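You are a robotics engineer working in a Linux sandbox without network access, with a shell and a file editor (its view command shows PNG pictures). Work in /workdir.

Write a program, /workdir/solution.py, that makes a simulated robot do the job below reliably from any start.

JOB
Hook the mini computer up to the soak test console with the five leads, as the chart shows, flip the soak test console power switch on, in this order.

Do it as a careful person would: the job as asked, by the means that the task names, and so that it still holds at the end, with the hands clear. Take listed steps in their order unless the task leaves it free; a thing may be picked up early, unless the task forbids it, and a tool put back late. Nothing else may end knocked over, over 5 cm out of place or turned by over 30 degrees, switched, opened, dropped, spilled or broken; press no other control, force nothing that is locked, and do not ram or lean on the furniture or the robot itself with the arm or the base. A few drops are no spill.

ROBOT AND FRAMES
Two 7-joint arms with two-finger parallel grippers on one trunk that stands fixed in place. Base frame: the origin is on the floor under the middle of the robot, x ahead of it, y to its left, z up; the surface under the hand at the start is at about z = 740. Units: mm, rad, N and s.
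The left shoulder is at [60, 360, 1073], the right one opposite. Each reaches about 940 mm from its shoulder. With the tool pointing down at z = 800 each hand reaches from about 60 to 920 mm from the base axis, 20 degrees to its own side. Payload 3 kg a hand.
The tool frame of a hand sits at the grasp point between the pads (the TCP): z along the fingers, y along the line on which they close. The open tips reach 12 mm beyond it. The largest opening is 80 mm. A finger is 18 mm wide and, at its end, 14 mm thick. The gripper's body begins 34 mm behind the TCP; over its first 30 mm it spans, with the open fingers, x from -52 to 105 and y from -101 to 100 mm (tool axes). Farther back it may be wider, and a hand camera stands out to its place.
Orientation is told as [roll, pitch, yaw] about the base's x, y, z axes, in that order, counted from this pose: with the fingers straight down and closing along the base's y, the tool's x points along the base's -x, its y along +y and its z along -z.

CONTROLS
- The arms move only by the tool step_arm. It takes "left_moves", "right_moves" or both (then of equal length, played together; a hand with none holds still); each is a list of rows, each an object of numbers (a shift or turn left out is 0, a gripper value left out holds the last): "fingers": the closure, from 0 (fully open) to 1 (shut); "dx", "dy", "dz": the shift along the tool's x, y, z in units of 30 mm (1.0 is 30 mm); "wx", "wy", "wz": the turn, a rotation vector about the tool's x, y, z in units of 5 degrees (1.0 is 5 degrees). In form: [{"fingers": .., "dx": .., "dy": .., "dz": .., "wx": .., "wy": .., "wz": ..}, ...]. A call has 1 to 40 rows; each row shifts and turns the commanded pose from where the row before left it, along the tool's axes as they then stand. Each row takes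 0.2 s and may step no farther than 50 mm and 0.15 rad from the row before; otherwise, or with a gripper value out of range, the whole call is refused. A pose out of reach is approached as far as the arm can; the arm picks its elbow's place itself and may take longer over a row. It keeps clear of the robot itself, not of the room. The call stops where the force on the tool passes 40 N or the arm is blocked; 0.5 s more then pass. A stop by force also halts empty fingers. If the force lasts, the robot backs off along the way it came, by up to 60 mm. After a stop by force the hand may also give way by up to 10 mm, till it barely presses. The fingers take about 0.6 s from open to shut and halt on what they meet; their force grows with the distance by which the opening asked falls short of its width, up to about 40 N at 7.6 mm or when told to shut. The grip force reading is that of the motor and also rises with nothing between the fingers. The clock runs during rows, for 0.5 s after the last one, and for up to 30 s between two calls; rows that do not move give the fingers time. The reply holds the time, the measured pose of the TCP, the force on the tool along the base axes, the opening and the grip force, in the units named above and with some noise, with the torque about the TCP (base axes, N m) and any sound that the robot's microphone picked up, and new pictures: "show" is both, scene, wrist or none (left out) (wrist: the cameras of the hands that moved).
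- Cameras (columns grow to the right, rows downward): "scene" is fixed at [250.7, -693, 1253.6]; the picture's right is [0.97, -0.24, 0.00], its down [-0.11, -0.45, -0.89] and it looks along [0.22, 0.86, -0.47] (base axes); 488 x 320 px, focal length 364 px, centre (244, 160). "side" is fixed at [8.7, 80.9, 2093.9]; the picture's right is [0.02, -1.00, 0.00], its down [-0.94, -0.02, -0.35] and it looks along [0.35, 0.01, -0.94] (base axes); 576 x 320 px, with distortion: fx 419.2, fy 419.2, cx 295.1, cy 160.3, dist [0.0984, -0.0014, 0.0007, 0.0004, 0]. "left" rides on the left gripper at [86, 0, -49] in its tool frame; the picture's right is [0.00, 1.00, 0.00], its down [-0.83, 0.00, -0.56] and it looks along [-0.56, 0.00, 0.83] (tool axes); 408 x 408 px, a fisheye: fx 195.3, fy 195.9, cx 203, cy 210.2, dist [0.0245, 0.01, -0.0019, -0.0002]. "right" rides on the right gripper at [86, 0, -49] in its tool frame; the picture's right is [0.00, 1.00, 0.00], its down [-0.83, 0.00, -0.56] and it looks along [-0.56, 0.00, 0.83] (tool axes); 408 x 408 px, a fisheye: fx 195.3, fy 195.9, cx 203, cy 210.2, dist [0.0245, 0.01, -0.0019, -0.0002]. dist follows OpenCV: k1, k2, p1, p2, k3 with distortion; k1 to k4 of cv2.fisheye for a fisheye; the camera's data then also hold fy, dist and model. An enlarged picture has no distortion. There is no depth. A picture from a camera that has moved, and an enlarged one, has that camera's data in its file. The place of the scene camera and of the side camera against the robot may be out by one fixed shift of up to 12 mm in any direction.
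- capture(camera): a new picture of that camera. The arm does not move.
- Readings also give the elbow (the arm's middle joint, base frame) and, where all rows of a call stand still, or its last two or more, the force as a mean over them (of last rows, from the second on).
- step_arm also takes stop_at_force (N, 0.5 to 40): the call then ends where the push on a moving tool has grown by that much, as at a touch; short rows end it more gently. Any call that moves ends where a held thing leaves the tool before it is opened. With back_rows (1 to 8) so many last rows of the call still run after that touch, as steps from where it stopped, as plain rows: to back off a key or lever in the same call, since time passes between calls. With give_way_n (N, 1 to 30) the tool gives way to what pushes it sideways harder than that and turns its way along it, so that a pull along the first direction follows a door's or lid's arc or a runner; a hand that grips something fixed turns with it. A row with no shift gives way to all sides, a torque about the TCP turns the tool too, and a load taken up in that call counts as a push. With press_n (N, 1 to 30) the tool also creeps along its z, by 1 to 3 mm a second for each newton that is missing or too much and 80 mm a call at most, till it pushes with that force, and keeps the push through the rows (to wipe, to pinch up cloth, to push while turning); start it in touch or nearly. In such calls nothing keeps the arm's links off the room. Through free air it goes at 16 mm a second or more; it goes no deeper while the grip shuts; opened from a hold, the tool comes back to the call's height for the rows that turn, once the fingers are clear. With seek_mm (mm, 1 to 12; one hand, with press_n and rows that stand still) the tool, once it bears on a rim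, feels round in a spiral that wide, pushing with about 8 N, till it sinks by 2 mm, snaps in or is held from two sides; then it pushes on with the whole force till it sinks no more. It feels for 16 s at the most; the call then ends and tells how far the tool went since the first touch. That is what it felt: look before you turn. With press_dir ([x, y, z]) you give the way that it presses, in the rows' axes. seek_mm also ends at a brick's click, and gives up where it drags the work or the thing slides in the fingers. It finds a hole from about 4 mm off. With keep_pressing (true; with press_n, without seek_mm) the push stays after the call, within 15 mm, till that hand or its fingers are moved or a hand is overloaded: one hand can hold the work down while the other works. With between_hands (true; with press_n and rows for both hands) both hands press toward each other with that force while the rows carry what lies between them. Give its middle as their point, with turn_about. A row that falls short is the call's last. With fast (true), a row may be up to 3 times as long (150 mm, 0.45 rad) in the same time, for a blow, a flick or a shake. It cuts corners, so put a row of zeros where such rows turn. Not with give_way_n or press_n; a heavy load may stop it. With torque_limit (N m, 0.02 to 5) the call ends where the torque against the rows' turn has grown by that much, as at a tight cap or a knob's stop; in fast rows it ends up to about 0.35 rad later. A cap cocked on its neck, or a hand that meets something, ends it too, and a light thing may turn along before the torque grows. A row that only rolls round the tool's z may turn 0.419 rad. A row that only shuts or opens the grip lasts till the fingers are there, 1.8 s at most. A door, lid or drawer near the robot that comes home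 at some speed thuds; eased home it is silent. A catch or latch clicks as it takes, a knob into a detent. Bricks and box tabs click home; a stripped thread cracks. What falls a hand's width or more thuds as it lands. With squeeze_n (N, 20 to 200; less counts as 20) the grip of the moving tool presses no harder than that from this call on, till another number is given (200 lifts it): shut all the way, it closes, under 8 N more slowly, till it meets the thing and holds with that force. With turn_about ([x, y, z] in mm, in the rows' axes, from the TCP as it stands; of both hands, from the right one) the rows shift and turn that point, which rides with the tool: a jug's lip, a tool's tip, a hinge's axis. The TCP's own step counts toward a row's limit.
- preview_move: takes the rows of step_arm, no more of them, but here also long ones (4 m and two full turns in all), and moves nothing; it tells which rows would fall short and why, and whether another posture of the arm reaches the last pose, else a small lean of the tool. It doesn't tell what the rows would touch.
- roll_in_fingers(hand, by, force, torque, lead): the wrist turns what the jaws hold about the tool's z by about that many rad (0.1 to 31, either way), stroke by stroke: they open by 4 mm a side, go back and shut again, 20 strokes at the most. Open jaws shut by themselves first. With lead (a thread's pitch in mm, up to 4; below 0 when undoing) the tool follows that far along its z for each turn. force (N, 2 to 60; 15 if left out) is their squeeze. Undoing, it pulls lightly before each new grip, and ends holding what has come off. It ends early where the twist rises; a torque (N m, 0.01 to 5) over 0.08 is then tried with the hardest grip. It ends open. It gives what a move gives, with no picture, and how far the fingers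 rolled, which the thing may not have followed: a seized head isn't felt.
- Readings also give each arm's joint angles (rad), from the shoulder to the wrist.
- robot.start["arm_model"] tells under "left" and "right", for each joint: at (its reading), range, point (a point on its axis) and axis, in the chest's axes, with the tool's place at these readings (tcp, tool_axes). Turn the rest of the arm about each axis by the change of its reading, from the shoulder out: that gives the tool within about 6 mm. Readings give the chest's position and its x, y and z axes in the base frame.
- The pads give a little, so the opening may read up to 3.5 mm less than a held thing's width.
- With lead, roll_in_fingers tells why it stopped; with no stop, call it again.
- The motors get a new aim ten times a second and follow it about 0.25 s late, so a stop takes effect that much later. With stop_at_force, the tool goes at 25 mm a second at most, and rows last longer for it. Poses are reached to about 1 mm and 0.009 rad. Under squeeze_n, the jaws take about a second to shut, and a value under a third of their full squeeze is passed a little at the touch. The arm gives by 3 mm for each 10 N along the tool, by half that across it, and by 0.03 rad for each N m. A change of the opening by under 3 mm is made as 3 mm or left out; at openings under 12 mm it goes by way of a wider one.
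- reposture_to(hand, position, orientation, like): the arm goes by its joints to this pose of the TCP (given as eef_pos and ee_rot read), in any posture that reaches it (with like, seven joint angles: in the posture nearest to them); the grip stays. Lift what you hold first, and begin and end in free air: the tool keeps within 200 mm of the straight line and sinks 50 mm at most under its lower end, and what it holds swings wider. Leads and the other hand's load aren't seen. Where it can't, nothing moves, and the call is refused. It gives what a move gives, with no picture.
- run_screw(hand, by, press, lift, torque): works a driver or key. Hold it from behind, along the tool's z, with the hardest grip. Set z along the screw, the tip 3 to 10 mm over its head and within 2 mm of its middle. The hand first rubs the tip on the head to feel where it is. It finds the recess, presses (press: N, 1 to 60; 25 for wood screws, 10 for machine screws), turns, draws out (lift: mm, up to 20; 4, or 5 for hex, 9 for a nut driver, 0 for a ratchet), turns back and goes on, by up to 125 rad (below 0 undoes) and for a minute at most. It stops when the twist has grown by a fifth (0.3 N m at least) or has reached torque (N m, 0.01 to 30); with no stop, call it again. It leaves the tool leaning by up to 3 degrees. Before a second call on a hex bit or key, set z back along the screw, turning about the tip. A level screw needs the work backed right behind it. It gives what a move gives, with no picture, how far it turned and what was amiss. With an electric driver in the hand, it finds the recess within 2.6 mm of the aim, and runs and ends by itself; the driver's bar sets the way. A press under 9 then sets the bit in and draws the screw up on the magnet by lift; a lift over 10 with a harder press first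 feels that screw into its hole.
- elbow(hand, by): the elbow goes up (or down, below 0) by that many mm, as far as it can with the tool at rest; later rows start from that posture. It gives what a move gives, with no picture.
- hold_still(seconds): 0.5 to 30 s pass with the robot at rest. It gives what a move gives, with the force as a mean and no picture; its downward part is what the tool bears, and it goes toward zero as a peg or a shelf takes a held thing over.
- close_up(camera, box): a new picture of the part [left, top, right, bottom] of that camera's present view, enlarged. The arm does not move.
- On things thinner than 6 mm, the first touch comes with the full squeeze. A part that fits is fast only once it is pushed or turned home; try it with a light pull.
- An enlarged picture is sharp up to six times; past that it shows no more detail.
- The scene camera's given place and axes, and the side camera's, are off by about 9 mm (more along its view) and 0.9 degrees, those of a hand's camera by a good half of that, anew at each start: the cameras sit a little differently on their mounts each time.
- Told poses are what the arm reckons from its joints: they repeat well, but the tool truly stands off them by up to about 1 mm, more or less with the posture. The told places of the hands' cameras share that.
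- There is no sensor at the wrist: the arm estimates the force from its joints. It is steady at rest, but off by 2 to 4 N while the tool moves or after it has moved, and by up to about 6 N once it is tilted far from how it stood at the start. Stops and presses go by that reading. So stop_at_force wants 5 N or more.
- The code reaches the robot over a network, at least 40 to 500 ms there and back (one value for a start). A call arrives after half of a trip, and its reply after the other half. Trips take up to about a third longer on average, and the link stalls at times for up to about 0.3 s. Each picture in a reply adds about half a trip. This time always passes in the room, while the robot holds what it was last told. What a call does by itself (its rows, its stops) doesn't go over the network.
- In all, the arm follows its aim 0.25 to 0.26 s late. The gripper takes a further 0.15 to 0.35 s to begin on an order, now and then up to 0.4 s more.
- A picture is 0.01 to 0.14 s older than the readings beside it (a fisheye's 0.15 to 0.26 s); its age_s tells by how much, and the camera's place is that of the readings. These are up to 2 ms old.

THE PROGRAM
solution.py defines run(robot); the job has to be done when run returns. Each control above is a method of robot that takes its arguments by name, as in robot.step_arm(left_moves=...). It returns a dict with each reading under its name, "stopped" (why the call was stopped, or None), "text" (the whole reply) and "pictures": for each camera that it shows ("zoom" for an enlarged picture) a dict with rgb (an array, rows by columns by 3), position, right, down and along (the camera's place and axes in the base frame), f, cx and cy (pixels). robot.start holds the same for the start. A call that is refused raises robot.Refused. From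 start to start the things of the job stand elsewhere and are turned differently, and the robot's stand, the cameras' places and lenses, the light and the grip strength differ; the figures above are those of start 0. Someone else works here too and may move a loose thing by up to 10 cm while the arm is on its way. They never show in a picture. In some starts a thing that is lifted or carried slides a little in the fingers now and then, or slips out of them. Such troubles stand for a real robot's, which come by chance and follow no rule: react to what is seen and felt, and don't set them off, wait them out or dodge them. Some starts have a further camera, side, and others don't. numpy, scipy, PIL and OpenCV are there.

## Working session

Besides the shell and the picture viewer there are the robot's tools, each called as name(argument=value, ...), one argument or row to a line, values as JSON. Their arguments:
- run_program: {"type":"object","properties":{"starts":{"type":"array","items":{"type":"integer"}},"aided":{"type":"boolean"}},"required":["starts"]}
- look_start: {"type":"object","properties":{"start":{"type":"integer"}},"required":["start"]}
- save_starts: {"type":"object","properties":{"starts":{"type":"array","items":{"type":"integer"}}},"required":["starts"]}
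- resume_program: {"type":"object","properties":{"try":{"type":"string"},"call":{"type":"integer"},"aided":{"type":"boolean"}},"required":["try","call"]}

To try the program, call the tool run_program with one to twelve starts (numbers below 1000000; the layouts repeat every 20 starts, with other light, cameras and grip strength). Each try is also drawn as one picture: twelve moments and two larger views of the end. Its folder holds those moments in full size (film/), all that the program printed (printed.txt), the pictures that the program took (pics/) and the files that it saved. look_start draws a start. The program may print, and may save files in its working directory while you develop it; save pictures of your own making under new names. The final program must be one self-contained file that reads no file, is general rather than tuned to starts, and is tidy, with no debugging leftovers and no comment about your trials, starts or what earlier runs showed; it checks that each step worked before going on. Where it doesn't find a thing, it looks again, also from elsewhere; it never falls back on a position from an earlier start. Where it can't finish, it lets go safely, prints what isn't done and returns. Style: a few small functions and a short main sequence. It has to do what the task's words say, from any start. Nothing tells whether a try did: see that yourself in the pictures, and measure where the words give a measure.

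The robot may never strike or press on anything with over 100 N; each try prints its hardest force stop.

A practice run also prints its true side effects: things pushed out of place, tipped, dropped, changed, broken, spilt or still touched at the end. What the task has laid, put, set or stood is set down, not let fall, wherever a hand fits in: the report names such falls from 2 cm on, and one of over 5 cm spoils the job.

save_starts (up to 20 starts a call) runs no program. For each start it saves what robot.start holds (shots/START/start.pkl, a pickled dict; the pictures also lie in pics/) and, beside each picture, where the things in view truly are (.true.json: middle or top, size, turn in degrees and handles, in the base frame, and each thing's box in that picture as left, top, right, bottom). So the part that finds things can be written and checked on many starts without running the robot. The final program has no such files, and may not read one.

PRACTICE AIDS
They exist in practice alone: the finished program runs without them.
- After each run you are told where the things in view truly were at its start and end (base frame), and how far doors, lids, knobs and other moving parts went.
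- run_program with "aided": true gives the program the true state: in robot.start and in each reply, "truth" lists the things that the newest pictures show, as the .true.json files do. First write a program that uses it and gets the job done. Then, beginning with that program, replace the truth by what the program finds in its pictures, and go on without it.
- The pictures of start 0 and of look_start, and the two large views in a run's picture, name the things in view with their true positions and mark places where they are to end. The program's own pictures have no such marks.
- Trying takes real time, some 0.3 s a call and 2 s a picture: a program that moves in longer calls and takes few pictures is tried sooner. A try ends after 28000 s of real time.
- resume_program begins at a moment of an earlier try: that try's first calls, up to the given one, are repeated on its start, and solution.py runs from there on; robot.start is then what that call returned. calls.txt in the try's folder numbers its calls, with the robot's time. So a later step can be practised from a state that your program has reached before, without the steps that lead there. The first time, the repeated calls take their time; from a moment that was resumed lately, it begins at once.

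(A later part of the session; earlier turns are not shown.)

```bash
cd /workdir; cat src/7_steps.py src/9_main.py
```

```text
# ---------------------------------------------------------------- steps

def look_closely(bench, colour):
    """Pose of a loose plug, from a close view by the hand above it."""
    rough = bench.loose[colour]
    bench.arm.open_wide()
    view = bench.arm.look(place(rough, lattice([-60, 25], [-40, 40], [0])))
    pose, score = Sight(view, bench.boxes()).plugs(colour, (rough, (-35, -18), (5, 18)), rough[3])[0]
    log('  hover', colour, local(rough, pose[:3]), pose[3] - rough[3], score, 'truly', truly(view, colour, pose))  # dev
    pose[3] = rough[3] + (pose[3] - rough[3] + np.pi) % (2 * np.pi) - np.pi
    if score < 0.4 or abs(pose[3] - rough[3]) > 0.6:
        raise Trouble(f'the {colour} plug is not where it was seen')
    return pose


def lower(arm, stance, most):
    """Come down gently to a stance; something may stop the hand so far above it at most."""
    if arm.stance[2] - stance[2] < 20 or not arm.slide(shifted(stance, up=15), step=5, stop_at_force=10):
        arm.slide(stance, step=2.5, stop_at_force=6)
    if arm.stance[2] - stance[2] > most:
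        raise Trouble('the hand came down on something')


def take(bench, colour, grip, later):
    """Take a loose plug, with an arm that can go on through later stances; tell the grip that it got."""
    width, stance = PLUGS[colour].width, holding(colour, bench.loose[colour], grip)
    if not bench.fits(colour, bench.loose[colour][None], grip)[0]:
        raise NoWay(f'there is no room for this grip on the {colour} plug')
    arm = bench.enlist(lookout(bench, stance), stance, *later)
    pose = look_closely(bench, colour)
    arm.grip(gape(colour, grip))
    stance = holding(colour, pose, grip)
    bench.balked.append((colour, grip))
    lower(arm, stance, 5.5 - grip.height)
    held = arm.grip(0)
    log('  held', colour, grip, arm.stance[2] - stance[2], held - width)  # dev
    least, most = (width - 4, width + 1.5 - 2 * PLUGS[colour].round) if grip is FIRM else (4, width + 1.5)
    if not least < held < most:
        raise Trouble(f'the fingers did not shut on the {colour} plug alone')
    bench.balked.clear()
    return grip._replace(height=grip.height + arm.stance[2] - stance[2], skew=0)


def still_held(arm, colour):
    if arm.read('grip_width') < arm.held - 3:
        raise Trouble(f'the {colour} plug slipped out of the fingers')


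def let_go(arm):
    """Set down what the hand may hold, and rise."""
    if arm.stance[2] < TABLE + 85:
        if arm.held is not None and arm.read('grip_width') > 2:
            arm.slide(np.r_[arm.stance[:2], min(TABLE + 12, arm.stance[2]), arm.stance[3:]], step=2.5, stop_at_force=6)
        if arm.held is not None:
            arm.grip(arm.read('grip_width') + 9)
        arm.slide(np.r_[arm.stance[:2], TABLE + 90, arm.stance[3:]])


def move(bench, case, colour, attempt, most_covered=1):
    """Draw a plug to a better place."""
    options, places = bench.grips[colour][:40], spots(bench, case, colour)[:60]
    places = places[covered(bench, colour, places, FIRM.back) <= most_covered] if len(places) else places
    for spot, grip in product(places[::12], options[attempt % 2:] + options[:attempt % 2]):
        start, end = holding(colour, bench.loose[colour], grip), holding(colour, spot, grip._replace(skew=0))
        if not bench.fits(colour, spot[None], grip._replace(skew=0))[0]:
            continue
        way = carry(bench, case, shifted(start, up=22), shifted(end, up=22))
        with suppress(NoWay):
            grip = take(bench, colour, grip, [*way, end])
            log('  to', local(bench.cases[case], spot[:3]), spot[3], grip)  # dev
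            arm = bench.arm
            arm.travel(shifted(arm.stance, up=22), *way)
            still_held(arm, colour)
            arm.slide(shifted(holding(colour, spot, grip), up=1), step=2.5, stop_at_force=6)
            arm.grip(PLUGS[colour].width + 7)
            return let_go(arm)
    raise NoWay(f'there is no place for the {colour} plug')


def stage(bench, case, colour, attempt):
    """Draw a plug to where the table is bare round it."""
    move(bench, case, colour, attempt, 0.015)


def rake(bench, case, colour, attempt):
    """Draw a plug away from the cases with the fingertips."""
    options = rakes(bench, case, colour)
    for stance, length, to_table in options[2 * attempt % max(len(options), 1):][:30]:
        out, high = -np.sign(length), TABLE + 125 - stance[2]
        above = np.r_[shifted(stance, 68 + 55 * out, 0, high)[:4], -0.3]
        with suppress(NoWay):
            arm = bench.enlist(above, shifted(stance, up=high), stance, shifted(stance, -length))
            log('  rake', local(bench.cases[case], stance[:3]), stance[3:], length, to_table, bench.room([stance], NARROW))  # dev
            stance[:2] += (look_closely(bench, colour) - bench.loose[colour])[:2]
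            arm.grip(NARROW)
            arm.travel(shifted(stance, 9 * out, 0, high))
            if arm.slide(shifted(stance, 9 * out, 0, 17), step=4, stop_at_force=10):
                raise Trouble('the hand came down on something')
            if arm.slide(shifted(stance, up=15), step=1.2, stop_at_force=5):
                arm.slide(shifted(arm.stance, out))
            lower(arm, np.r_[arm.stance[:2], stance[2] - 3 * to_table, stance[3:]], 3.5)
            arm.slide(shifted(arm.stance, up=0.6))
            arm.slide(shifted(arm.stance, -length), step=5, stop_at_force=15)
            arm.slide(shifted(arm.stance, -5 * out, 0, 14))
            return let_go(arm)
    raise NoWay(f'the fingers cannot get behind the {colour} plug')


def shove(bench, case, colour, attempt):
    """Push a plug back along its cable with the fingertips."""
    for start, end in shoves(bench, colour):
        with suppress(NoWay):
            arm = bench.enlist(lookout(bench, start), start, end)
            log('  shove', start, end)  # dev
            arm.grip(NARROW)
            lower(arm, start, 4)
            arm.slide(end + [0, 0, arm.stance[2] - start[2] + 0.5, 0, 0], step=4, stop_at_force=12)
            return let_go(arm)
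    raise NoWay(f'the fingers cannot get before the {colour} plug')


def push(arm, force):
    """Push straight ahead, slowly, till the push is so hard; tell whether a plug has snapped in."""
    for length in 35, 25:
        if arm.slide(shifted(arm.stance, length), step=0.9, stop_at_force=force) or arm.heard('snap'):
            break
    log('  pushed', force, local(arm.aim[:4], arm.read('eef_pos')), arm.read('contact_force'), arm.sounds)  # dev
    return arm.heard('snap')


def square(bench, case):
    """Ease both ends of a case back against the rail behind it with the tip of a plug, and lay that plug back.

    Then the case neither gives way to the plugs nor stands in the way of a hand at the other one.
    """
    survey(bench, case)
    lefts, force = ENDS[case]
    for colour in pushers(bench, case):
        start = holding(colour, bench.loose[colour], FIRM)
        ends = [holding(colour, shifted(bench.cases[case], -PLUGS[colour].tip - 32, left), FIRM) for left in lefts]
        there, back = approach(bench, case, start, ends[0])[:-1], approach(bench, case, start, ends[1])[-2::-1]
        ends = [shifted(end, up=18) for end in ends]
        log('STEP', 'square', colour, case, 0, bench.arm.reply['time'])  # dev
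        with suppress(NoWay):
            take(bench, colour, FIRM, [*there, *[shifted(end, ahead) for end in ends for ahead in (0, 60, 0)], *back])
            arm = bench.arm
            arm.travel(*there)
            for end in ends:
                arm.travel(end)
                still_held(arm, colour)
                arm.aim = shifted(end, 32)  # dev
                arm.slide(shifted(end, 24), step=4, stop_at_force=10)
                push(arm, force)
                arm.slide(end, step=5)
            arm.travel(*back)
            let_go(arm)
            break
    del bench.edge[case]
    find_panel(bench, case)


def seat(bench, case, colour):
    """Push the held plug home and let it go, feeling for the hole if need be; tell whether it is out of the hand."""
    arm = bench.arm
    arm.sounds.clear()
    if not (push(arm, 22) or push(arm, 34)):
        still_held(arm, colour)
        arm.slide(shifted(arm.stance, -2))
        arm.seek()
    if arm.heard('snap') or push(arm, 34):
        bench.seated.add((colour, case))
    elif not arm.slide(shifted(arm.stance, -20), step=1, stop_at_force=10):  # a harder pull would drag the case
        return False
    arm.slide(shifted(arm.stance, 0.15 * min(arm.read('contact_force')[0], 0)))
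    arm.grip(arm.read('grip_width') + 5)
    arm.slide(shifted(arm.stance, up=30), step=5)
    arm.travel(shifted(arm.stance, -15, 0, 35))
    return True


def sight_socket(bench, case, colour):
    """How far to the left of its supposed place a socket is seen from the hand that holds its plug before it."""
    arm = bench.arm
    still_held(arm, colour)
    view = arm.look(arm.stance[:3] + lattice([-65, 15], [-22, 22], [0, 12]) @ tool_axes(arm.stance).T)
    seen, score = fit_panel(view, bench.cases[case], 10, [SOCKETS[case][CHART[colour][case]]])
    log('  socket', local(bench.cases[case], seen[:3]), score, 'in hand', truly(view, colour, shifted(arm.stance[:4], *-holding(colour, np.zeros(4), FIRM)[:3])))  # dev
    if score < 0.3:
        raise Trouble(f'the socket for the {colour} plug is not seen')
    return local(bench.cases[case], seen[:3])[1]


def plug_in(bench, case, colour, attempt):
    """Take a plug and push it into its socket; bring it back if it does not go in."""
    tip, socket = PLUGS[colour].tip, bench.socket(colour, case)
    home = holding(colour, socket, FIRM)
    way = approach(bench, case, holding(colour, bench.loose[colour], FIRM), shifted(home, -tip - 32))
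    grip = take(bench, colour, FIRM, [*way, home, shifted(home, up=40)])
    droop = 0.09 * (bench.misses[colour] % 3)  # a plug that lay nose down points low in the fingers
    home = holding(colour, socket, grip._replace(height=grip.height - 26 * droop, tilt=grip.tilt + droop))
    arm = bench.arm
    arm.aim = home  # dev
    arm.travel(*way)
    arm.slide(shifted(home, -tip - 4, sight_socket(bench, case, colour)), step=5, stop_at_force=10)
    if not seat(bench, case, colour):
        bench.misses[colour] += 1
        arm.slide(way[-1], step=3)
        arm.travel(*way[-2::-1])
        raise Trouble(f'the {colour} plug did not go into the {case}')
    del bench.misses[colour]


def push_on(bench, case, colour, attempt):
    """Take a plug that sticks in its socket and push it home."""
    stance = holding(colour, shifted(bench.socket(colour, case), -4), FIRM)
    arm = bench.enlist(shifted(stance, -15, 0, 65), stance, shifted(stance, 25))
    arm.aim = stance  # dev
    arm.grip(PLUGS[colour].width + 4)
    arm.travel(shifted(stance, up=25))
    lower(arm, stance, 4)
    arm.grip(0)
    if not seat(bench, case, colour):
        arm.slide(shifted(stance, -60), step=3)
        raise Trouble(f'the {colour} plug did not go home in the {case}')


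def advance(bench, case, tried):
    """Look, and do the most urgent step that there is a way for; tell whether there was anything to do."""
    survey(bench, case)
    if not bench.waiting(case):
        return False
    bench.grips = {colour: grips(bench, colour) for colour in bench.loose}
    for step, colour in choices(bench, case, tried):
        log('STEP', step.__name__, colour, case, tried[step, colour], bench.arm.reply['time'])  # dev
        tried[step, colour] += 1
        with suppress(NoWay):
            step(bench, case, colour, tried[step, colour] - 1)
            bench.balked.clear()
            return True
    raise Trouble(f'no way is found to plug the {bench.waiting(case)[0]} lead into the {case}')


def persist(bench, action, *arguments):
    """Do something till it works, letting go and changing arms after each setback."""
    while True:
        try:
            result = action(bench, *arguments)
            bench.shunned = None
            return result
        except Trouble:
            log('TROUBLE', sys.exc_info()[1])  # dev
            bench.setbacks += 1
            if bench.setbacks > PATIENCE:
                raise
            let_go(bench.arm)
            bench.shunned = bench.arm


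def hook_up(bench, case):
    """Plug all five leads into a case; tell whether there was anything to do."""
    tried = Counter()
    for _ in range(60):
        if not persist(bench, advance, case, tried):
            return bool(tried)
    raise Trouble(f'the leads would not all go into the {case}')


def rocker(bench):
    """Points that cover the red rocker as it is seen from a set place, in the console's frame."""
    pose = bench.cases['console']
    top = place(pose, SWITCH)
    arm = bench.enlist(poking(top + [0, 0, 60], pose[3], 0.25))
    arm.open_wide()
    view = arm.look(top + lattice([-35, 35], [-35, 35], [0]))
    rgb, points = plan_of(view, top[2], top[:2] - 35, top[:2] + 35, 3)
    red = local(pose, points[np.nan_to_num(redness(rgb)) > 0.5])
    log('SWITCH', len(red), len(red) and np.percentile(red, 99, axis=0), arm.sounds, [(t['now'], local(pose, t['pivot'])) for t in view.truth or [] if 'switch' in t['name']])  # dev
    if len(red) < 2000:
        raise Trouble('the rocker is not seen')
    return red


def press(bench, point, force):
    """Press down on a point of the console's top with the fingertips; tell whether something clicked."""
    stance = poking(place(bench.cases['console'], point), bench.cases['console'][3], -0.25)
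    arm = bench.enlist(shifted(stance, up=60), shifted(stance, up=-14))
    arm.grip(NARROW)
    arm.travel(shifted(stance, up=10))
    arm.sounds.clear()
    arm.slide(shifted(stance, up=-14), step=0.7, stop_at_force=force)
    arm.slide(shifted(stance, up=50))
    return arm.heard('click')


def switch_on(bench):
    """Press the rocker's raised far edge down, and see that its top has tipped away from the camera."""
    off = persist(bench, rocker)
    for force, beyond in (12, 8), (24, 4), (34, 11):
        edge = [np.percentile(off[:, 0], 99) + beyond, np.median(off[:, 1]), SWITCH[2]]
        clicked = persist(bench, press, edge, force)
        if len(persist(bench, rocker)) < (0.96 if clicked else 0.9) * len(off):
            return
    raise Trouble('the rocker did not go over')


def run(robot):
    bench = Bench(robot)
    try:
        for arm, case in zip(bench.arms, ORDER):
            calibrate(bench, arm, case)
        for action, case in product((find_panel, square), reversed(ORDER)):
            persist(bench, action, case)
        hook_up(bench, 'computer')
        while hook_up(bench, 'console') and hook_up(bench, 'computer'):
            pass
        switch_on(bench)
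    except Trouble as trouble:
        missing = [f'the {colour} lead is not in the {case}' for case in ORDER for colour in bench.waiting(case)]
        print(f'Stopped, as {trouble}. Not done:', ', '.join(missing + ['the console is not switched on']))
    except Exception:  # dev
        import traceback  # dev
        log('TROUBLE CRASH', traceback.format_exc())  # dev
        print('CRASH')  # dev
    for leave in let_go, lambda arm: arm.park(bench.obstacles()):
        with suppress(Trouble):
            leave(bench.arm)
    log('END', bench.arm.reply['time'])  # dev
```

```bash
cd /workdir; cat src/5_bench.py src/6_plan.py
```

```text
# ---------------------------------------------------------------- the bench

class Bench:
    """The two arms, and what is known of the things on the table."""

    def __init__(self, robot):
        left, right = self.arms = Arm(robot, 'left'), Arm(robot, 'right')
        left.other, right.other = right, left
        self.arm = left       # the one at work
        self.shunned = None   # the one that has just failed
        self.setbacks = 0
        self.cases = {'computer': spot_computer(View(left.lens, left.eye))[0],
                      'console': spot_console(View(right.lens, right.eye))[0]}
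        self.seated = set()   # (colour, case)
        self.sight = None     # the latest survey
        self.edge = {}        # for each case, how far before it the table is known to reach
        self.loose = {}       # the poses of the plugs that it shows, by colour
        self.grips = {}       # the light grips that they can be taken with
        self.balked = []      # (colour, grip) that failed since the last step that worked
        self.misses = Counter()  # how often each lead has missed its socket
        self.ajar = None      # the colour of a plug that sticks in its socket without being home

    def socket(self, colour, case):
        """Pose of the socket that the chart gives to a lead."""
        return shifted(self.cases[case], left=-SOCKETS[case][CHART[colour][case]].along)

    def waiting(self, case):
        """The leads still to be plugged into a case, in their order."""
        return [colour for colour in ORDER[case] if (colour, case) not in self.seated]

    def boxes(self):
        return [(pose, *np.array(CASES[case])) for case, pose in self.cases.items()]

    def solids(self):
        """The cases, the plugs in them and the rocker."""
        plugs = [(self.socket(*plug), np.array([-48, -9, -42]), np.array([0, 9, 4])) for plug in self.seated]
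        return self.boxes() + plugs + [(self.cases['console'], SWITCH - [12, 10, 12], SWITCH + [18, 10, 2])]

    def neighbours(self, colour):
        """The other loose plugs, and the sleeves behind them."""
        others = [(other, pose) for other, pose in self.loose.items() if other != colour]
        return ([(pose, *extent(other)) for other, pose in others]
                + [(shifted(pose, -PLUGS[other].body), *SLEEVE) for other, pose in others])

    def obstacles(self):
        """What a swinging arm keeps off: also the table with the leads, and the chart behind the cases."""
        return self.solids() + [(np.zeros(4), np.full(3, -2000), np.array([2000, 2000, TABLE + 25])),
                                (self.cases['console'], np.array([200, -600, 0]), np.array([500, 700, 330]))]

    def room(self, stances, opening):
        """How far a hand keeps from the cases and the plugs in them on its way through stances."""
        way = [stances[0]] + route(stances, 15, 0.15)
        return clearance(np.vstack([hand_points(stance, opening) for stance in way]), self.solids())

    def fits(self, colour, poses, grip):
        """For each pose of a plug, whether a hand can take it there with a grip."""
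        hand = place(poses, hand_points(holding(colour, np.zeros(4), grip), gape(colour, grip)))
        return (clearance(hand, self.solids()) > 3) & (clearance(hand, self.neighbours(colour)) > 0.5)

    def enlist(self, *stances):
        """Park one arm and send the other, the one that has more room for all these stances, to the first."""
        offers = []
        for arm in sorted(self.arms, key=lambda arm: arm is not self.arm):
            goals, slack = arm.postures(*stances)
            if len(goals):
                offers.append((min(slack.max(), 0.3) + 0.1 * (arm is self.arm) - (arm is self.shunned), arm, goals))
                log('  offer', arm.side, slack.max())  # dev
                if offers[-1][0] > 0.3:
                    break
        if not offers:
            raise NoWay('neither arm reaches there')
        _, self.arm, goals = max(offers, key=lambda offer: offer[0])
        self.arm.other.park(self.obstacles())
        self.arm.swing(self.obstacles(), stances[0], goals)
        return self.arm


def extent(colour):
    """Lowest and highest corner of a plug, from its pose."""
    plug = PLUGS[colour]
    return np.array([[-plug.body, -plug.width / 2, -plug.height / 2], [plug.tip / 2, plug.width / 2, plug.height / 2]])


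def calibrate(bench, arm, case):
    """Find how the hand's camera truly sits, from its view of the pads against the bare table."""
    for beyond in (145, 190, 240):
        end = CASES[case][SIDE[case] > 0][1]
        stance = np.r_[place(bench.cases[case], [-10, end + SIDE[case] * beyond, 50]), 0, -0.35]
        arm.swing(bench.obstacles(), stance, arm.postures(stance)[0])
        opening = arm.grip(36)
        view = arm.look(stance[:3] + lattice([-9, 9], [-36, 36], [-6, 12]) @ tool_axes(stance).T)
        shift, score = fit_eye(view, arm.measured(), opening)
        log('EYE', arm.side, shift, score)  # dev
        if score > 0.3:
            arm.eye[:3] = shift
            return arm.park(bench.obstacles())
    raise Trouble(f'the {arm.side} camera does not see its fingers')


def overlook(bench, case, left=0):
    """Bring a hand, open, to where it sees a case's panel and the table before it."""
    stance = np.r_[place(bench.cases[case], [-103, left - 100 + 40 * SIDE[case], 200]), 0, -0.2]
    arm = bench.arm if np.linalg.norm((bench.arm.stance - stance) * [1, 1, 1, 500, 500]) < 25 else bench.enlist(stance)
    arm.open_wide()
    return arm


def read_panel(bench, case, view):
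    """Bring a case's pose and the plugs in it up to date by a view of its panel; tell whether that shows it."""
    sight = Sight(view, [])
    filled = {colour: SOCKETS[case][CHART[colour][case]] for colour, where in bench.seated if where == case}
    free = [socket for socket in SOCKETS[case].values() if socket not in filled.values()]
    pose, score = fit_panel(view, bench.cases[case], 50, free,
                            [(socket, PLUGS[colour], sight.shows[colour]) for colour, socket in filled.items()])
    log('PANEL', case, pose, 'moved', local(bench.cases[case], pose[:3]), score, bench.arm.side)  # dev
    if score < 0.35:
        return False
    bench.cases[case] = pose
    bench.ajar = None
    for colour, plug in PLUGS.items():
        top = place(bench.socket(colour, case), lattice([-26, -20, -14], [-3, 0, 3], [plug.height / 2]))[None]
        shows, hidden = sight.at(colour, top).mean(), sight.at('hidden', top).mean()
        log('  seated' if colour in filled else '  empty', colour, float(shows), float(hidden))  # dev
        if colour in filled and shows + hidden < 0.25:
            bench.seated.remove((colour, case))
        elif colour not in filled and shows > 0.6:
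            bench.ajar = colour
    return True


def find_panel(bench, case):
    """Look at a case's panel; if it is not where it was, look for the case from higher up."""
    for ahead in (0, 40, -40):
        view = overlook(bench, case).look(place(bench.cases[case], lattice([-45, 10], [45, -240], [0])))
        if read_panel(bench, case, view):
            return
        arm = bench.enlist(np.r_[place(bench.cases[case], [ahead, -100, 320]), 0, 0])
        arm.open_wide()
        bench.cases[case] = (spot_computer if case == 'computer' else spot_console)(arm.look())[0]
    raise Trouble(f'the sockets of the {case} are not found')


def survey(bench, case):
    """Look at a case and find the loose plugs that belong to it, from other places too if one is missing."""
    find_panel(bench, case)
    bench.loose, pose, side = {}, bench.cases[case], SIDE[case]
    scores = dict.fromkeys(bench.waiting(case), 0.25)
    for left in (0, 130 * side, -160 * side):
        missing = [colour for colour, score in scores.items() if score < 0.4]
        if not missing:
            break
        middle = left - 100 + 40 * side
        area = pose, (-265, middle - 250), (50, middle + 250)
        view = overlook(bench, case, left).look(place(pose, lattice([-250, 0], [middle - 230, middle + 230], [-40])))
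        sight = Sight(view, bench.boxes())
        bench.sight = bench.sight if left else sight
        for colour in missing:
            found = sight.plugs(colour, area, 1.2 * side)
            log('  seen', colour, *[np.r_[local(pose, plug[:3])[:2], plug[3], score] for plug, score in found], truly(view, colour, found[0][0]))  # dev
            if case == 'computer':  # the lead's other end may be in view, too
                found = [(plug, score) for plug, score in found if np.sin(plug[3]) > -0.5 or local(pose, plug[:3])[1] > -265]
                found = sorted((item for item in found if item[1] > 0.7 * found[0][1]), key=lambda item: -item[0][1])
            if found and found[0][1] > scores[colour]:
                bench.loose[colour], scores[colour] = found[0]
    bench.edge.setdefault(case, max([150] + [-local(pose, plug[:3])[0] for plug in bench.loose.values()]))


def truly(view, colour, pose):  # dev
    found = [shifted(np.r_[t['centre'], np.radians(t['yaw'] + 90)], t['size'][2] / 2 - PLUGS[colour].tip) for t in view.truth or [] if t['name'].startswith(colour) and 'plug' in t['name']]  # dev
    return min([np.r_[local(pose, t[:3]), (t[3] - pose[3] + np.pi) % (2 * np.pi) - np.pi] for t in found], key=np.linalg.norm, default=None)  # dev


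# ---------------------------------------------------------------- planning

def covered(bench, colour, poses, back, reach=18):
    """For each pose of a plug, how much other leads cover the ground where the fingers come down to take it."""
    edge = PLUGS[colour].width / 2 + np.arange(2, reach, 2)
    return bench.sight.clutter(colour, poses, lattice(np.arange(-9, 10, 3) - back, np.r_[-edge, edge]))


def grips(bench, colour):
    """The light grips that a plug can be taken with where it lies, the best first."""
    pose, body = bench.loose[colour][None], PLUGS[colour].body
    failed = [grip.back for other, grip in bench.balked if other == colour and grip != FIRM]
    backs = {back: abs(back - 17) / 30 + 2 * covered(bench, colour, pose, back, 7)[0]
             for back in range(-3, body + 5, 5) if all(abs(back - other) > 7 for other in failed)}
    options = (Grip(back, LIGHT.height - 2 * abs(tilt), tilt, skew)
               for back, tilt, skew in product(backs, (0, 0.17, -0.3, 0.33, 0.45, -0.55), (0, 0.3, -0.3, 0.55, -0.55))
               if min(tilt * (back + 5 - body), tilt * (back - 5)) < 1.7)  # the fingers' low edge is beside the body
    return sorted((grip for grip in options if bench.fits(colour, pose, grip)[0]),
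                  key=lambda grip: backs[grip.back] + abs(grip.tilt) + 1.5 * abs(grip.skew))


def cramped(bench, colour):
    """Whether a plug lies too close to a case to be taken squarely."""
    return all(bench.room([holding(colour, bench.loose[colour], grip)], gape(colour, grip)) < 3 for grip in (LIGHT, FIRM))


def pushers(bench, case):
    """The plugs that a case can be pushed with, the best first: round, bare, and not behind its outer end."""
    def cost(colour):
        behind = SIDE[case] * (ENDS[case][0][0] - local(bench.cases[case], bench.loose[colour][:3])[1])
        bare = covered(bench, colour, bench.loose[colour][None], FIRM.back)[0]
        return 0.5 * max(behind, -0.3 * behind) + 1000 * bare - 80 * PLUGS[colour].round

    return sorted((colour for colour in bench.loose if (colour, FIRM) not in bench.balked), key=cost)


def stroke(bench, case, colour):
    """How far out a plug has to come for the hand to fit between it and the cases."""
    plug, out = bench.loose[colour], place(bench.cases[case] * [0, 0, 0, 1], [-1, 0, 0])
    for length in range(30, 150, 5):
        if bench.room([holding(colour, plug + np.r_[out, 0] * (length - 5), LIGHT)], 30) > 3:
            break
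    return length


def lane(bench, case, colour):
    """The ground that raking a plug out sweeps."""
    points = local(bench.cases[case], place(bench.loose[colour], [[PLUGS[colour].tip, 0, 0], [-60, 0, 0]]))
    return (bench.cases[case], points.min(0) - [stroke(bench, case, colour) + 40, 8, 50],
            points.max(0) + [0, 8, 50])


def corridor(bench, case, colour):
    """The ground that a lead's cable comes to lie on when it is plugged in."""
    socket = bench.socket(colour, case)
    out = min(local(socket, bench.loose.get(colour, socket)[:3])[0], -120)
    return socket, np.array([out - 15, -30 - 10 * SIDE[case], -99]), np.array([0, 30 - 10 * SIDE[case], 0])


def inside(colour, poses, zones, margin=0):
    """For each pose of a plug, whether it comes within a margin of one of the zones."""
    return np.zeros(len(poses), bool) | (clearance(place(poses, brick(*extent(colour))), zones) < margin)


def spots(bench, case, colour):
    """Poses to draw a plug to, the best first: out of the way, on bare table, and with no slack in its cable."""
    pose, plug, now = bench.cases[case], PLUGS[colour], bench.loose[colour]
    cable = bench.sight.cable(colour, now)
    anchor = cable[-1] - [0, SIDE[case] * 8 * (25 - len(cable)), 0]
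    points = place(pose, lattice(np.arange(-min(bench.edge[case], 210), -50, 5), np.arange(*GROUND[case], 8), [0]))
    points[:, 2] = now[2]
    poses = np.c_[points, np.arctan2(*(points - anchor)[:, 1::-1].T)]
    earlier = bench.waiting(case)[:bench.waiting(case).index(colour)]
    stuck = [other for other in bench.loose if other != colour and cramped(bench, other)]
    zones = [corridor(bench, case, other) for other in earlier] + [lane(bench, case, other) for other in stuck]
    swept = np.concatenate([np.linspace(anchor, now[:3] + share * (points - now[:3]), 14, axis=1)[:, 3:-3]
                            for share in (0.3, 0.6, 1)], axis=1)
    slack = np.linalg.norm(now[:3] - anchor) - np.linalg.norm(points - anchor, axis=1)
    cost = (np.linalg.norm(points - now[:3], axis=1) + 3 * np.maximum(slack, 0) + 3 * np.maximum(300 - points[:, 0], 0)
            + 2000 * (covered(bench, colour, poses, FIRM.back) + bench.sight.clutter(colour, poses, brick(*extent(colour))[:, :2]))
            + 1300 * inside(colour, poses, zones) + 300 * inside(colour, poses, zones, 8) + 200 * (clearance(swept, bench.neighbours(colour)) < 5)
            + 400 * inside(colour, poses, bench.neighbours(colour), 22))
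    if case == 'console':
        needed = np.linalg.norm(place(poses, [-45, 0, 0]) - place(bench.socket(colour, 'computer'), [-42, 0, 0]), axis=1)
        cost += 100 * np.maximum(needed - 380, 0)
    order = np.argsort(cost)[:700]
    for shift in (0, 6):
        order = order[bench.fits(colour, poses[order] + [shift, 0, 0, 0], LIGHT if earlier else FIRM)]
    log('  spot costs', cost[order][:60:12])  # dev
    return poses[order]


def carry(bench, case, start, goal):
    """Stances that lead a held plug from one stance to another, far enough out to turn the hand."""
    pose = bench.cases[case]
    outward = -np.r_[np.cos(pose[3]), np.sin(pose[3]), 0, 0, 0]
    for out in range(100, 200, 15):
        way = [start, *[stance + outward * max(out + local(pose, stance[:3])[0], 0) for stance in (start, goal)], goal]
        if bench.room(way, 20) > min(bench.room([start], 20), bench.room([goal], 20), 9) - 1:
            break
    return [b for a, b in zip(way, way[1:]) if np.linalg.norm(b - a) > 0.01]


def approach(bench, case, start, goal):
    """Stances that lead a held plug to its socket: close along the panel, so that its cable bows out least."""
    pose = bench.cases[case]
    start, above = (np.r_[stance[:2], goal[2] + 25, stance[3:]] for stance in (start, goal))  # the hand is over the cases
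    return [start, shifted(above, left=0.7 * local(goal, start[:3])[1]), above, goal]


def lookout(bench, stance):
    """The stance above a low one from which a hand, wide open, looks at what it is to take."""
    for up in (62, 80, 105):
        if bench.room([shifted(stance, up=up)], 80) > 8:
            break
    return shifted(stance, up=up)


def rakes(bench, case, colour):
    """Ways to rake a plug out, the best first: where the fingers come down, how far they go, and whether to the table."""
    pose, plug, found = bench.cases[case], PLUGS[colour], []
    body = local(pose, place(bench.loose[colour], brick(*extent(colour))))
    cable = local(pose, bench.sight.cable(colour, bench.loose[colour]))
    lead = np.vstack([body, cable + [2, 0, 0]])
    middle = local(pose, place(bench.loose[colour], [-plug.body / 2 - 3, 0, 0]))
    for behind, spot in [(0, middle)] + [(6 + 8 * count, spot) for count, spot in enumerate(cable) if count > 1]:
        edge = lead[abs(lead[:, 1] - spot[1]) < 16, 0].max() + 5
        point = place(pose, [edge, spot[1], -41 if behind else -37.5])
        covered = bench.sight.clutter(colour, np.r_[point[:2], TABLE + plug.height / 2, pose[3]][None],
                                      lattice([0, 3, 6], np.arange(-14, 15, 4)))[0]
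        length = min(stroke(bench, case, colour) + 5 + 0.5 * max(behind - 25, 0), max(edge + 135, 35))
        for awkward, turn, tilt in (0, 0, 0.1), (3, 0, 0.25), (8, 0, 0.42), (25, np.pi, -0.5), (35, np.pi, -0.75):
            stance = poking(point, pose[3] + turn, tilt)
            room = bench.room([shifted(stance, -back * np.cos(turn)) for back in (3, 40)], NARROW)
            if room > 1 and clearance(hand_points(stance, NARROW), bench.neighbours(colour)) > 1:
                cost = behind + awkward + 200 * covered * bool(behind) + 6 * max(6 - room, 0)
                found.append((cost, stance, length * np.cos(turn), bool(behind)))
    return [option[1:] for option in sorted(found, key=lambda option: option[0])]


def shoves(bench, colour):
    """Ways to push a plug back by its tip, past the plugs beside it: where the fingers start and end."""
    pose, plug = bench.loose[colour], PLUGS[colour]
    for left, turn, tilt in product((0, 6, -6), (np.pi / 2, -np.pi / 2), (0, 0.3)):
        heading = (pose[3] + turn + np.pi) % (2 * np.pi) - np.pi
        start, end = (poking(place(pose, [plug.tip + ahead, left, 4.5 - plug.height / 2]), heading, tilt)
                      for ahead in (22, -32))
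        swept = np.vstack([hand_points(stance, NARROW) for stance in np.linspace(start, end, 8)])
        if clearance(swept, bench.solids()) > 3 and clearance(swept, bench.neighbours(colour)) > 0:
            yield start, end


def choices(bench, case, tried):
    """Steps that bring the work on, each with its lead, the most urgent first."""
    pose, first = bench.cases[case], bench.waiting(case)[0]
    outermost = sorted(bench.loose, key=lambda colour: local(pose, bench.loose[colour][:3])[0])
    free = [colour for colour in outermost if bench.grips[colour]]

    def clearing(zone, owner):
        return [(move, colour) for colour in free if colour != owner and tried[move, colour] < 4
                and inside(colour, bench.loose[colour][None], [zone])]

    if bench.ajar:
        yield push_on, bench.ajar
    for colour in outermost:
        if cramped(bench, colour) and (colour == first or tried[rake, colour] < 8):
            if colour in free and tried[move, colour] < 2 + tried[rake, colour]:
                yield move, colour
            yield from clearing(lane(bench, case, colour), colour)
            yield rake, colour
    if first in free:
        yield from clearing(corridor(bench, case, first), first)
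        log('  covered', first, covered(bench, first, bench.loose[first][None], FIRM.back))  # dev
        if covered(bench, first, bench.loose[first][None], FIRM.back) > 0.03 and tried[stage, first] <= tried[plug_in, first]:
            yield stage, first
        if tried[plug_in, first] <= 2 * tried[move, first] + 1 and (first, FIRM) not in bench.balked:
            yield plug_in, first
        yield from ((step, first) for step in (move, plug_in))
    if first in bench.loose:
        around = bench.loose[first], *extent(first) + [[-25], [25]]
        crowd = [colour for colour in outermost if inside(colour, bench.loose[colour][None], [around])]
        remedies = [(move, colour) for colour in crowd if colour in free and colour != first]
        remedies += [(shove, colour) for colour in sorted(crowd, key=lambda colour: colour != first)] + [(rake, first)]
        yield from sorted(remedies, key=lambda remedy: tried[remedy] // (1 + (remedy[0] is move)))
```

```bash
cd /workdir; cat dev/main_sq5.py; echo ------; cat dev/main_sq4.py; echo -----; diff /tmp/src_036/7_steps.py src/7_steps.py | head -120; cat dev/build.sh
```

```text
def tips(bench, case):
    pose, (low, high) = bench.cases[case], CASES[case]
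    outer, inner = (poking(place(pose, [-26, left, 2]), pose[3], 0.45) for left in (high[1] - 35, low[1] + 35)[::SIDE[case]])
    arm = bench.enlist(shifted(outer, up=70), outer, shifted(outer, 50), inner, shifted(inner, 50))
    arm.grip(24)
    for stance in outer, inner, outer:
        arm.travel(stance)
        arm.slide(shifted(stance, 8))
        for k in range(25):
            s = arm.slide(shifted(arm.stance, 2), step=1.0)
            log('  STEPPED', case, local(stance, arm.read('eef_pos')), arm.read('contact_force'), s)
            if s or arm.read('contact_force')[0] < -35: break
        arm.slide(stance)
    let_go(arm)
    find_panel(bench, case)


def sides(bench, case):
    pose, (low, high) = bench.cases[case], CASES[case]
    for turn in (np.pi / 2, -np.pi / 2):
        outer, inner = (np.r_[place(pose, [-44 - 22, left, high[2] - 11]), pose[3] + turn, 0] for left in (high[1] - 20, low[1] + 20)[::SIDE[case]])
        on = np.r_[np.cos(pose[3]), np.sin(pose[3]), 0, 0, 0]
        with suppress(NoWay):
            arm = bench.enlist(shifted(outer, up=50), outer, outer + 60 * on, inner, inner + 60 * on)
            break
    arm.call(arm.robot.step_arm, **{f'{arm.side}_moves': [{'fingers': 0.25}]}, squeeze_n=20)
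    for stance in outer, inner, outer:
        arm.travel(stance)
        arm.slide(stance + 50 * on, step=1.3, stop_at_force=36 if case == 'console' else 24)
        log('  SQUARE', case, (arm.read('eef_pos') - stance[:3]) @ on[:3], arm.read('contact_force'), arm.read('grip_width'), arm.reply['text'].split('stops so far')[-1][:30])
        arm.slide(stance)
    arm.call(arm.robot.step_arm, **{f'{arm.side}_moves': [{'fingers': 0}]}, squeeze_n=200)
    arm.slide(shifted(arm.stance, up=50))
    find_panel(bench, case)


def run(robot):
    bench = Bench(robot)
    square = tips if abs(robot.start['pictures']['left']['f'] - 195.3) < 1e-6 else sides
    try:
        for arm, case in zip(bench.arms, ORDER):
            calibrate(bench, arm, case)
        for action, case in product((find_panel, square), reversed(ORDER)):
            persist(bench, action, case)
    except Exception:
        import traceback
        log('TROUBLE CRASH', traceback.format_exc())
        print('CRASH')
------
def run(robot):
    bench = Bench(robot)
    try:
        for arm, case in zip(bench.arms, ORDER):
            calibrate(bench, arm, case)
        for action, case in product((find_panel, square), reversed(ORDER)):
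            persist(bench, action, case)
        for case in ORDER: survey(bench, case)
        log('ROOM', bench.room([holding('green', bench.socket('green', 'computer'), FIRM)], 11))
    except Trouble as trouble:
        missing = [f'the {colour} lead is not in the {case}' for case in ORDER for colour in bench.waiting(case)]
        print(f'Stopped, as {trouble}. Not done:', ', '.join(missing + ['the console is not switched on']))
    except Exception:  # dev
        import traceback  # dev
        log('TROUBLE CRASH', traceback.format_exc())  # dev
        print('CRASH')  # dev
    for leave in let_go, lambda arm: arm.park(bench.obstacles()):
        with suppress(Trouble):
            leave(bench.arm)
    log('END', bench.arm.reply['time'])  # dev
-----
3,17d2
< def square(bench, case):
<     """Ease both ends of a case back against the rail behind it, so that it will not give way to the plugs."""
<     pose, (low, high) = bench.cases[case], CASES[case]
<     outer, inner = (poking(place(pose, [-26, left, 2]), pose[3], 0.45) for left in (high[1] - 35, low[1] + 35)[::SIDE[case]])
<     arm = bench.enlist(shifted(outer, up=70), outer, shifted(outer, 50), inner, shifted(inner, 50))
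<     arm.grip(24)
<     for stance in outer, inner, outer:
<         arm.travel(stance)
<         arm.slide(shifted(stance, 50), step=1.3, stop_at_force=26)
<         log('  SQUARE', case, local(stance, arm.stance[:3]), arm.read('contact_force'))  # dev
<         arm.slide(stance)
<     let_go(arm)
<     find_panel(bench, case)
< 
< 
26c11
<     if score < 0.5 or abs(pose[3] - rough[3]) > 0.6:
---
>     if score < 0.4 or abs(pose[3] - rough[3]) > 0.6:
41a27,28
>     if not bench.fits(colour, bench.loose[colour][None], grip)[0]:
>         raise NoWay(f'there is no room for this grip on the {colour} plug')
50c37,38
<     if not (width - 4 if grip is FIRM else 4) < held < width + 1.5:
---
>     least, most = (width - 4, width + 1.5 - 2 * PLUGS[colour].round) if grip is FIRM else (4, width + 1.5)
>     if not least < held < most:
108c96,98
<             arm.travel(shifted(stance, 9 * out, 0, high), shifted(stance, 9 * out, 0, 17))
---
>             arm.travel(shifted(stance, 9 * out, 0, high))
>             if arm.slide(shifted(stance, 9 * out, 0, 17), step=4, stop_at_force=10):
>                 raise Trouble('the hand came down on something')
132c122
< def push(arm, length, force):
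---
> def push(arm, force):
134c124,126
<     arm.slide(shifted(arm.stance, length), step=0.9, stop_at_force=force)
---
>     for length in 35, 25:
>         if arm.slide(shifted(arm.stance, length), step=0.9, stop_at_force=force) or arm.heard('snap'):
>             break
138a131,161
> def square(bench, case):
>     """Ease both ends of a case back against the rail behind it with the tip of a plug, and lay that plug back.
> 
>     Then the case neither gives way to the plugs nor stands in the way of a hand at the other one.
>     """
>     survey(bench, case)
>     lefts, force = ENDS[case]
>     for colour in pushers(bench, case):
>         start = holding(colour, bench.loose[colour], FIRM)
>         ends = [holding(colour, shifted(bench.cases[case], -PLUGS[colour].tip - 32, left), FIRM) for left in lefts]
>         there, back = approach(bench, case, start, ends[0])[:-1], approach(bench, case, start, ends[1])[-2::-1]
>         ends = [shifted(end, up=18) for end in ends]
>         log('STEP', 'square', colour, case, 0, bench.arm.reply['time'])  # dev
>         with suppress(NoWay):
>             take(bench, colour, FIRM, [*there, *[shifted(end, ahead) for end in ends for ahead in (0, 60, 0)], *back])
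>             arm = bench.arm
>             arm.travel(*there)
>             for end in ends:
>                 arm.travel(end)
>                 still_held(arm, colour)
>                 arm.aim = shifted(end, 32)  # dev
>                 arm.slide(shifted(end, 24), step=4, stop_at_force=10)
>                 push(arm, force)
>                 arm.slide(end, step=5)
>             arm.travel(*back)
>             let_go(arm)
>             break
>     del bench.edge[case]
>     find_panel(bench, case)
> 
> 
140c163
<     """Push the held plug home and let it go, feeling for the hole if it does not go in; tell whether it did."""
---
>     """Push the held plug home and let it go, feeling for the hole if need be; tell whether it is out of the hand."""
143c166
<     if not (push(arm, 35, 22) or push(arm, 15, 34)):
---
>     if not (push(arm, 22) or push(arm, 34)):
147,149c170,173
<         if not (arm.heard('snap') or push(arm, 20, 34)):
<             return False
<     bench.seated.add((colour, case))
---
>     if arm.heard('snap') or push(arm, 34):
>         bench.seated.add((colour, case))
>     elif not arm.slide(shifted(arm.stance, -20), step=1, stop_at_force=10):  # a harder pull would drag the case
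>         return False
172,173d195
<     if not bench.fits(colour, bench.loose[colour][None], FIRM)[0]:
<         raise NoWay(f'there is no room for a firm grip on the {colour} plug')
176c198,200
<     home = holding(colour, socket, take(bench, colour, FIRM, [*way, home, shifted(home, up=40)]))
---
>     grip = take(bench, colour, FIRM, [*way, home, shifted(home, up=40)])
>     droop = 0.09 * (bench.misses[colour] % 3)  # a plug that lay nose down points low in the fingers
>     home = holding(colour, socket, grip._replace(height=grip.height - 26 * droop, tilt=grip.tilt + droop))
181a206
>         bench.misses[colour] += 1
183d207
<         sight_socket(bench, case, colour)
185a210
>     del bench.misses[colour]
198c223
<         arm.slide(shifted(stance, -40), step=3)
---
>         arm.slide(shifted(stance, -60), step=3)
#!/bin/bash
# build.sh [main file]: dev build -> solution.py
cd /workdir; cat src/[1-8]_*.py ${1:-src/9_main.py} > solution.py; python -m pyflakes solution.py 2>/dev/null; python -c "import ast;ast.parse(open('/workdir/solution.py').read())"
```

```bash
cd /workdir; ls -d runs/039* runs/038* runs/035* runs/036* | head -30; for d in runs/039*; do echo $d; grep -E "STEPPED|PANEL" $d/log.txt | awk '{print}' | cut -c1-110 | head -70; break; done
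```

```text
runs/035_start107
runs/035_start119
runs/036_start107
runs/036_start118
runs/036_start24
runs/036_start30
runs/039_start107
runs/039_start119
runs/039_start27
runs/039_start7
runs/039_start107
PANEL console [475.16 148.04 782.    -0.04] moved [5.16 5.04 0.  ] 0.6958806 left
PANEL computer [477.35 418.23 782.    -0.03] moved [-2.44  4.74  0.  ] 0.7126242 left
  STEPPED console [ 9.52 -0.06 -0.12] [-2.9 -1.7  1.8] None
  STEPPED console [11.42 -0.09 -0.22] [-4.6 -1.4  1.1] None
  STEPPED console [11.52 -0.09 -0.22] [-9.9 -1.   1.6] None
  STEPPED console [11.45 -0.89 -0.62] [-15.   -0.2   1.6] None
  STEPPED console [12.77 -1.24 -0.72] [-15.1  -0.5   1.7] None
  STEPPED console [13.1  -2.23  0.08] [-20.1  -0.2   1.2] None
  STEPPED console [15.57 -1.45 -0.22] [-16.9  -2.    0.7] None
  STEPPED console [18.5  -2.24 -0.12] [-14.6  -2.6   0.1] None
  STEPPED console [20.   -2.19 -0.62] [-15.6  -2.4   0.6] None
  STEPPED console [21.41 -2.24  0.18] [-15.7  -1.9   0.8] None
  STEPPED console [23.35 -3.47  2.18] [-16.5  -5.1   4.2] None
  STEPPED console [23.46 -3.67  2.18] [-21.4  -3.5   7.7] None
  STEPPED console [23.97 -3.95  1.48] [-1.9 -1.1  0.9] stopped in row 2 (left hand): the force on the tool pas
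  STEPPED console [10.2   0.    0.28] [-4.1 -0.7  1.8] None
  STEPPED console [10.2   0.    0.28] [-7.7 -0.8  2. ] None
  STEPPED console [10.4   0.01  0.28] [-14.2  -2.1   3.3] None
  STEPPED console [10.5   0.01  0.28] [-17.8  -1.8   4.1] None
  STEPPED console [12.57  0.79  1.18] [-17.7  -1.    5.6] None
  STEPPED console [14.17  0.94  1.78] [-19.8   0.5   8.6] None
  STEPPED console [16.16  1.21  2.18] [-18.    0.2   7.8] None
  STEPPED console [16.25  1.32  2.18] [-23.2  -0.7   9.7] None
  STEPPED console [18.27  0.89  1.18] [-5.3 -1.1  3.4] stopped in row 2 (left hand): the force on the tool pas
  STEPPED console [ 9.82 -0.05 -0.32] [-1.2 -0.7 -0.6] None
  STEPPED console [11.93 -0.27 -0.22] [-2.9 -2.1 -0.7] None
  STEPPED console [13.83 -0.11 -0.32] [-2.1 -2.6  1.4] None
  STEPPED console [15.52  0.05 -0.42] [-3.2 -2.1  2.3] None
  STEPPED console [17.74 -0.47  0.38] [-2.7 -2.   1.6] None
  STEPPED console [19.33 -0.11  0.38] [-2.7 -3.5  1.5] None
  STEPPED console [21.13 -0.05  0.18] [-1.4 -2.6  2.3] None
  STEPPED console [24.12  0.36  0.28] [-2.6 -2.8  1.3] None
  STEPPED console [25.13  0.09  0.58] [-4.8 -2.5  1.8] None
  STEPPED console [25.23  0.09  0.58] [-8.9 -2.3  1.9] None
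  STEPPED console [25.33 -0.1   0.58] [-16.    0.    4.3] None
  STEPPED console [25.44 -0.3   0.58] [-19.2   1.5   5. ] None
  STEPPED console [27.29 -1.73  1.38] [-21.5  -0.4   6. ] None
  STEPPED console [28.48 -1.39  1.48] [-4.4 -1.2  2.8] stopped in row 2 (left hand): the force on the tool pas
PANEL console [484.92 144.21 782.    -0.  ] moved [ 9.89 -3.48  0.  ] 0.71536845 left
  STEPPED computer [8.34 0.18 0.58] [-6.1 -3.1  0.3] None
  STEPPED computer [ 9.43  0.6  -0.32] [-10.9  -3.2   1.2] None
  STEPPED computer [10.82  0.94 -0.22] [-11.8  -1.7   0.9] None
  STEPPED computer [12.73  0.79 -0.12] [-11.5  -0.7   0.1] None
  STEPPED computer [15.71  1.47 -0.32] [-9.9  0.   0. ] None
  STEPPED computer [17.02  1.   -0.62] [-11.6   0.5  -0.2] None
  STEPPED computer [18.42  1.24  0.38] [-13.1  -1.1   2.4] None
  STEPPED computer [19.52  1.27  1.38] [-15.9  -0.6   3.7] None
  STEPPED computer [20.71  1.5   1.88] [-18.2  -0.2   7.2] None
  STEPPED computer [23.12  1.36  2.18] [-17.1  -0.2   5.9] None
  STEPPED computer [24.9   1.91  2.58] [-18.5   0.2   9.6] None
  STEPPED computer [26.61  1.75  2.98] [-3.8 -1.3  0.3] stopped in row 3 (left hand): the force on the tool pa
  STEPPED computer [10.1   0.06 -0.22] [-3.7 -0.4 -0.3] None
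  STEPPED computer [11.7   0.    0.08] [-2.7 -1.4  0.1] None
  STEPPED computer [13.8   0.16 -0.02] [-2.3 -2.4  0.5] None
  STEPPED computer [13.9   0.16 -0.02] [-6.3 -1.9  0.6] None
  STEPPED computer [15.51 -0.3   0.78] [-11.3  -2.3   3.7] None
  STEPPED computer [16.41 -0.47  1.48] [-12.3  -1.    6.6] None
  STEPPED computer [19.12 -0.8   1.88] [-14.   -1.3   7.3] None
  STEPPED computer [20.22 -0.77  1.88] [-14.3  -1.7   6.9] None
  STEPPED computer [21.52 -0.64  2.28] [-18.2  -1.7   9.3] None
  STEPPED computer [23.72 -0.78  2.58] [-18.5  -1.1  10. ] None
  STEPPED computer [28.01 -0.17 -0.12] [-10.   -2.4   2.7] None
  STEPPED computer [29.5   0.37  0.08] [-11.1  -1.9   1.5] None
  STEPPED computer [30.9   0.41 -0.72] [-12.8  -1.1   2.6] None
  STEPPED computer [33.41  0.07 -0.92] [-12.6  -2.6   2.1] None
  STEPPED computer [35.41 -0.08 -1.02] [-14.7  -1.6   1.7] None
  STEPPED computer [35.6   0.43 -1.02] [-21.4  -2.3   2.1] None
  STEPPED computer [35.59  0.53 -0.92] [-26.3  -2.3   1.7] None
  STEPPED computer [35.7   0.43 -1.02] [-35.3  -2.2   1.4] None
  STEPPED computer [ 9.14  0.2  -0.72] [-3.3 -1.6  0.6] Nonels: cannot access 'runs/038*': No such file or directory
```

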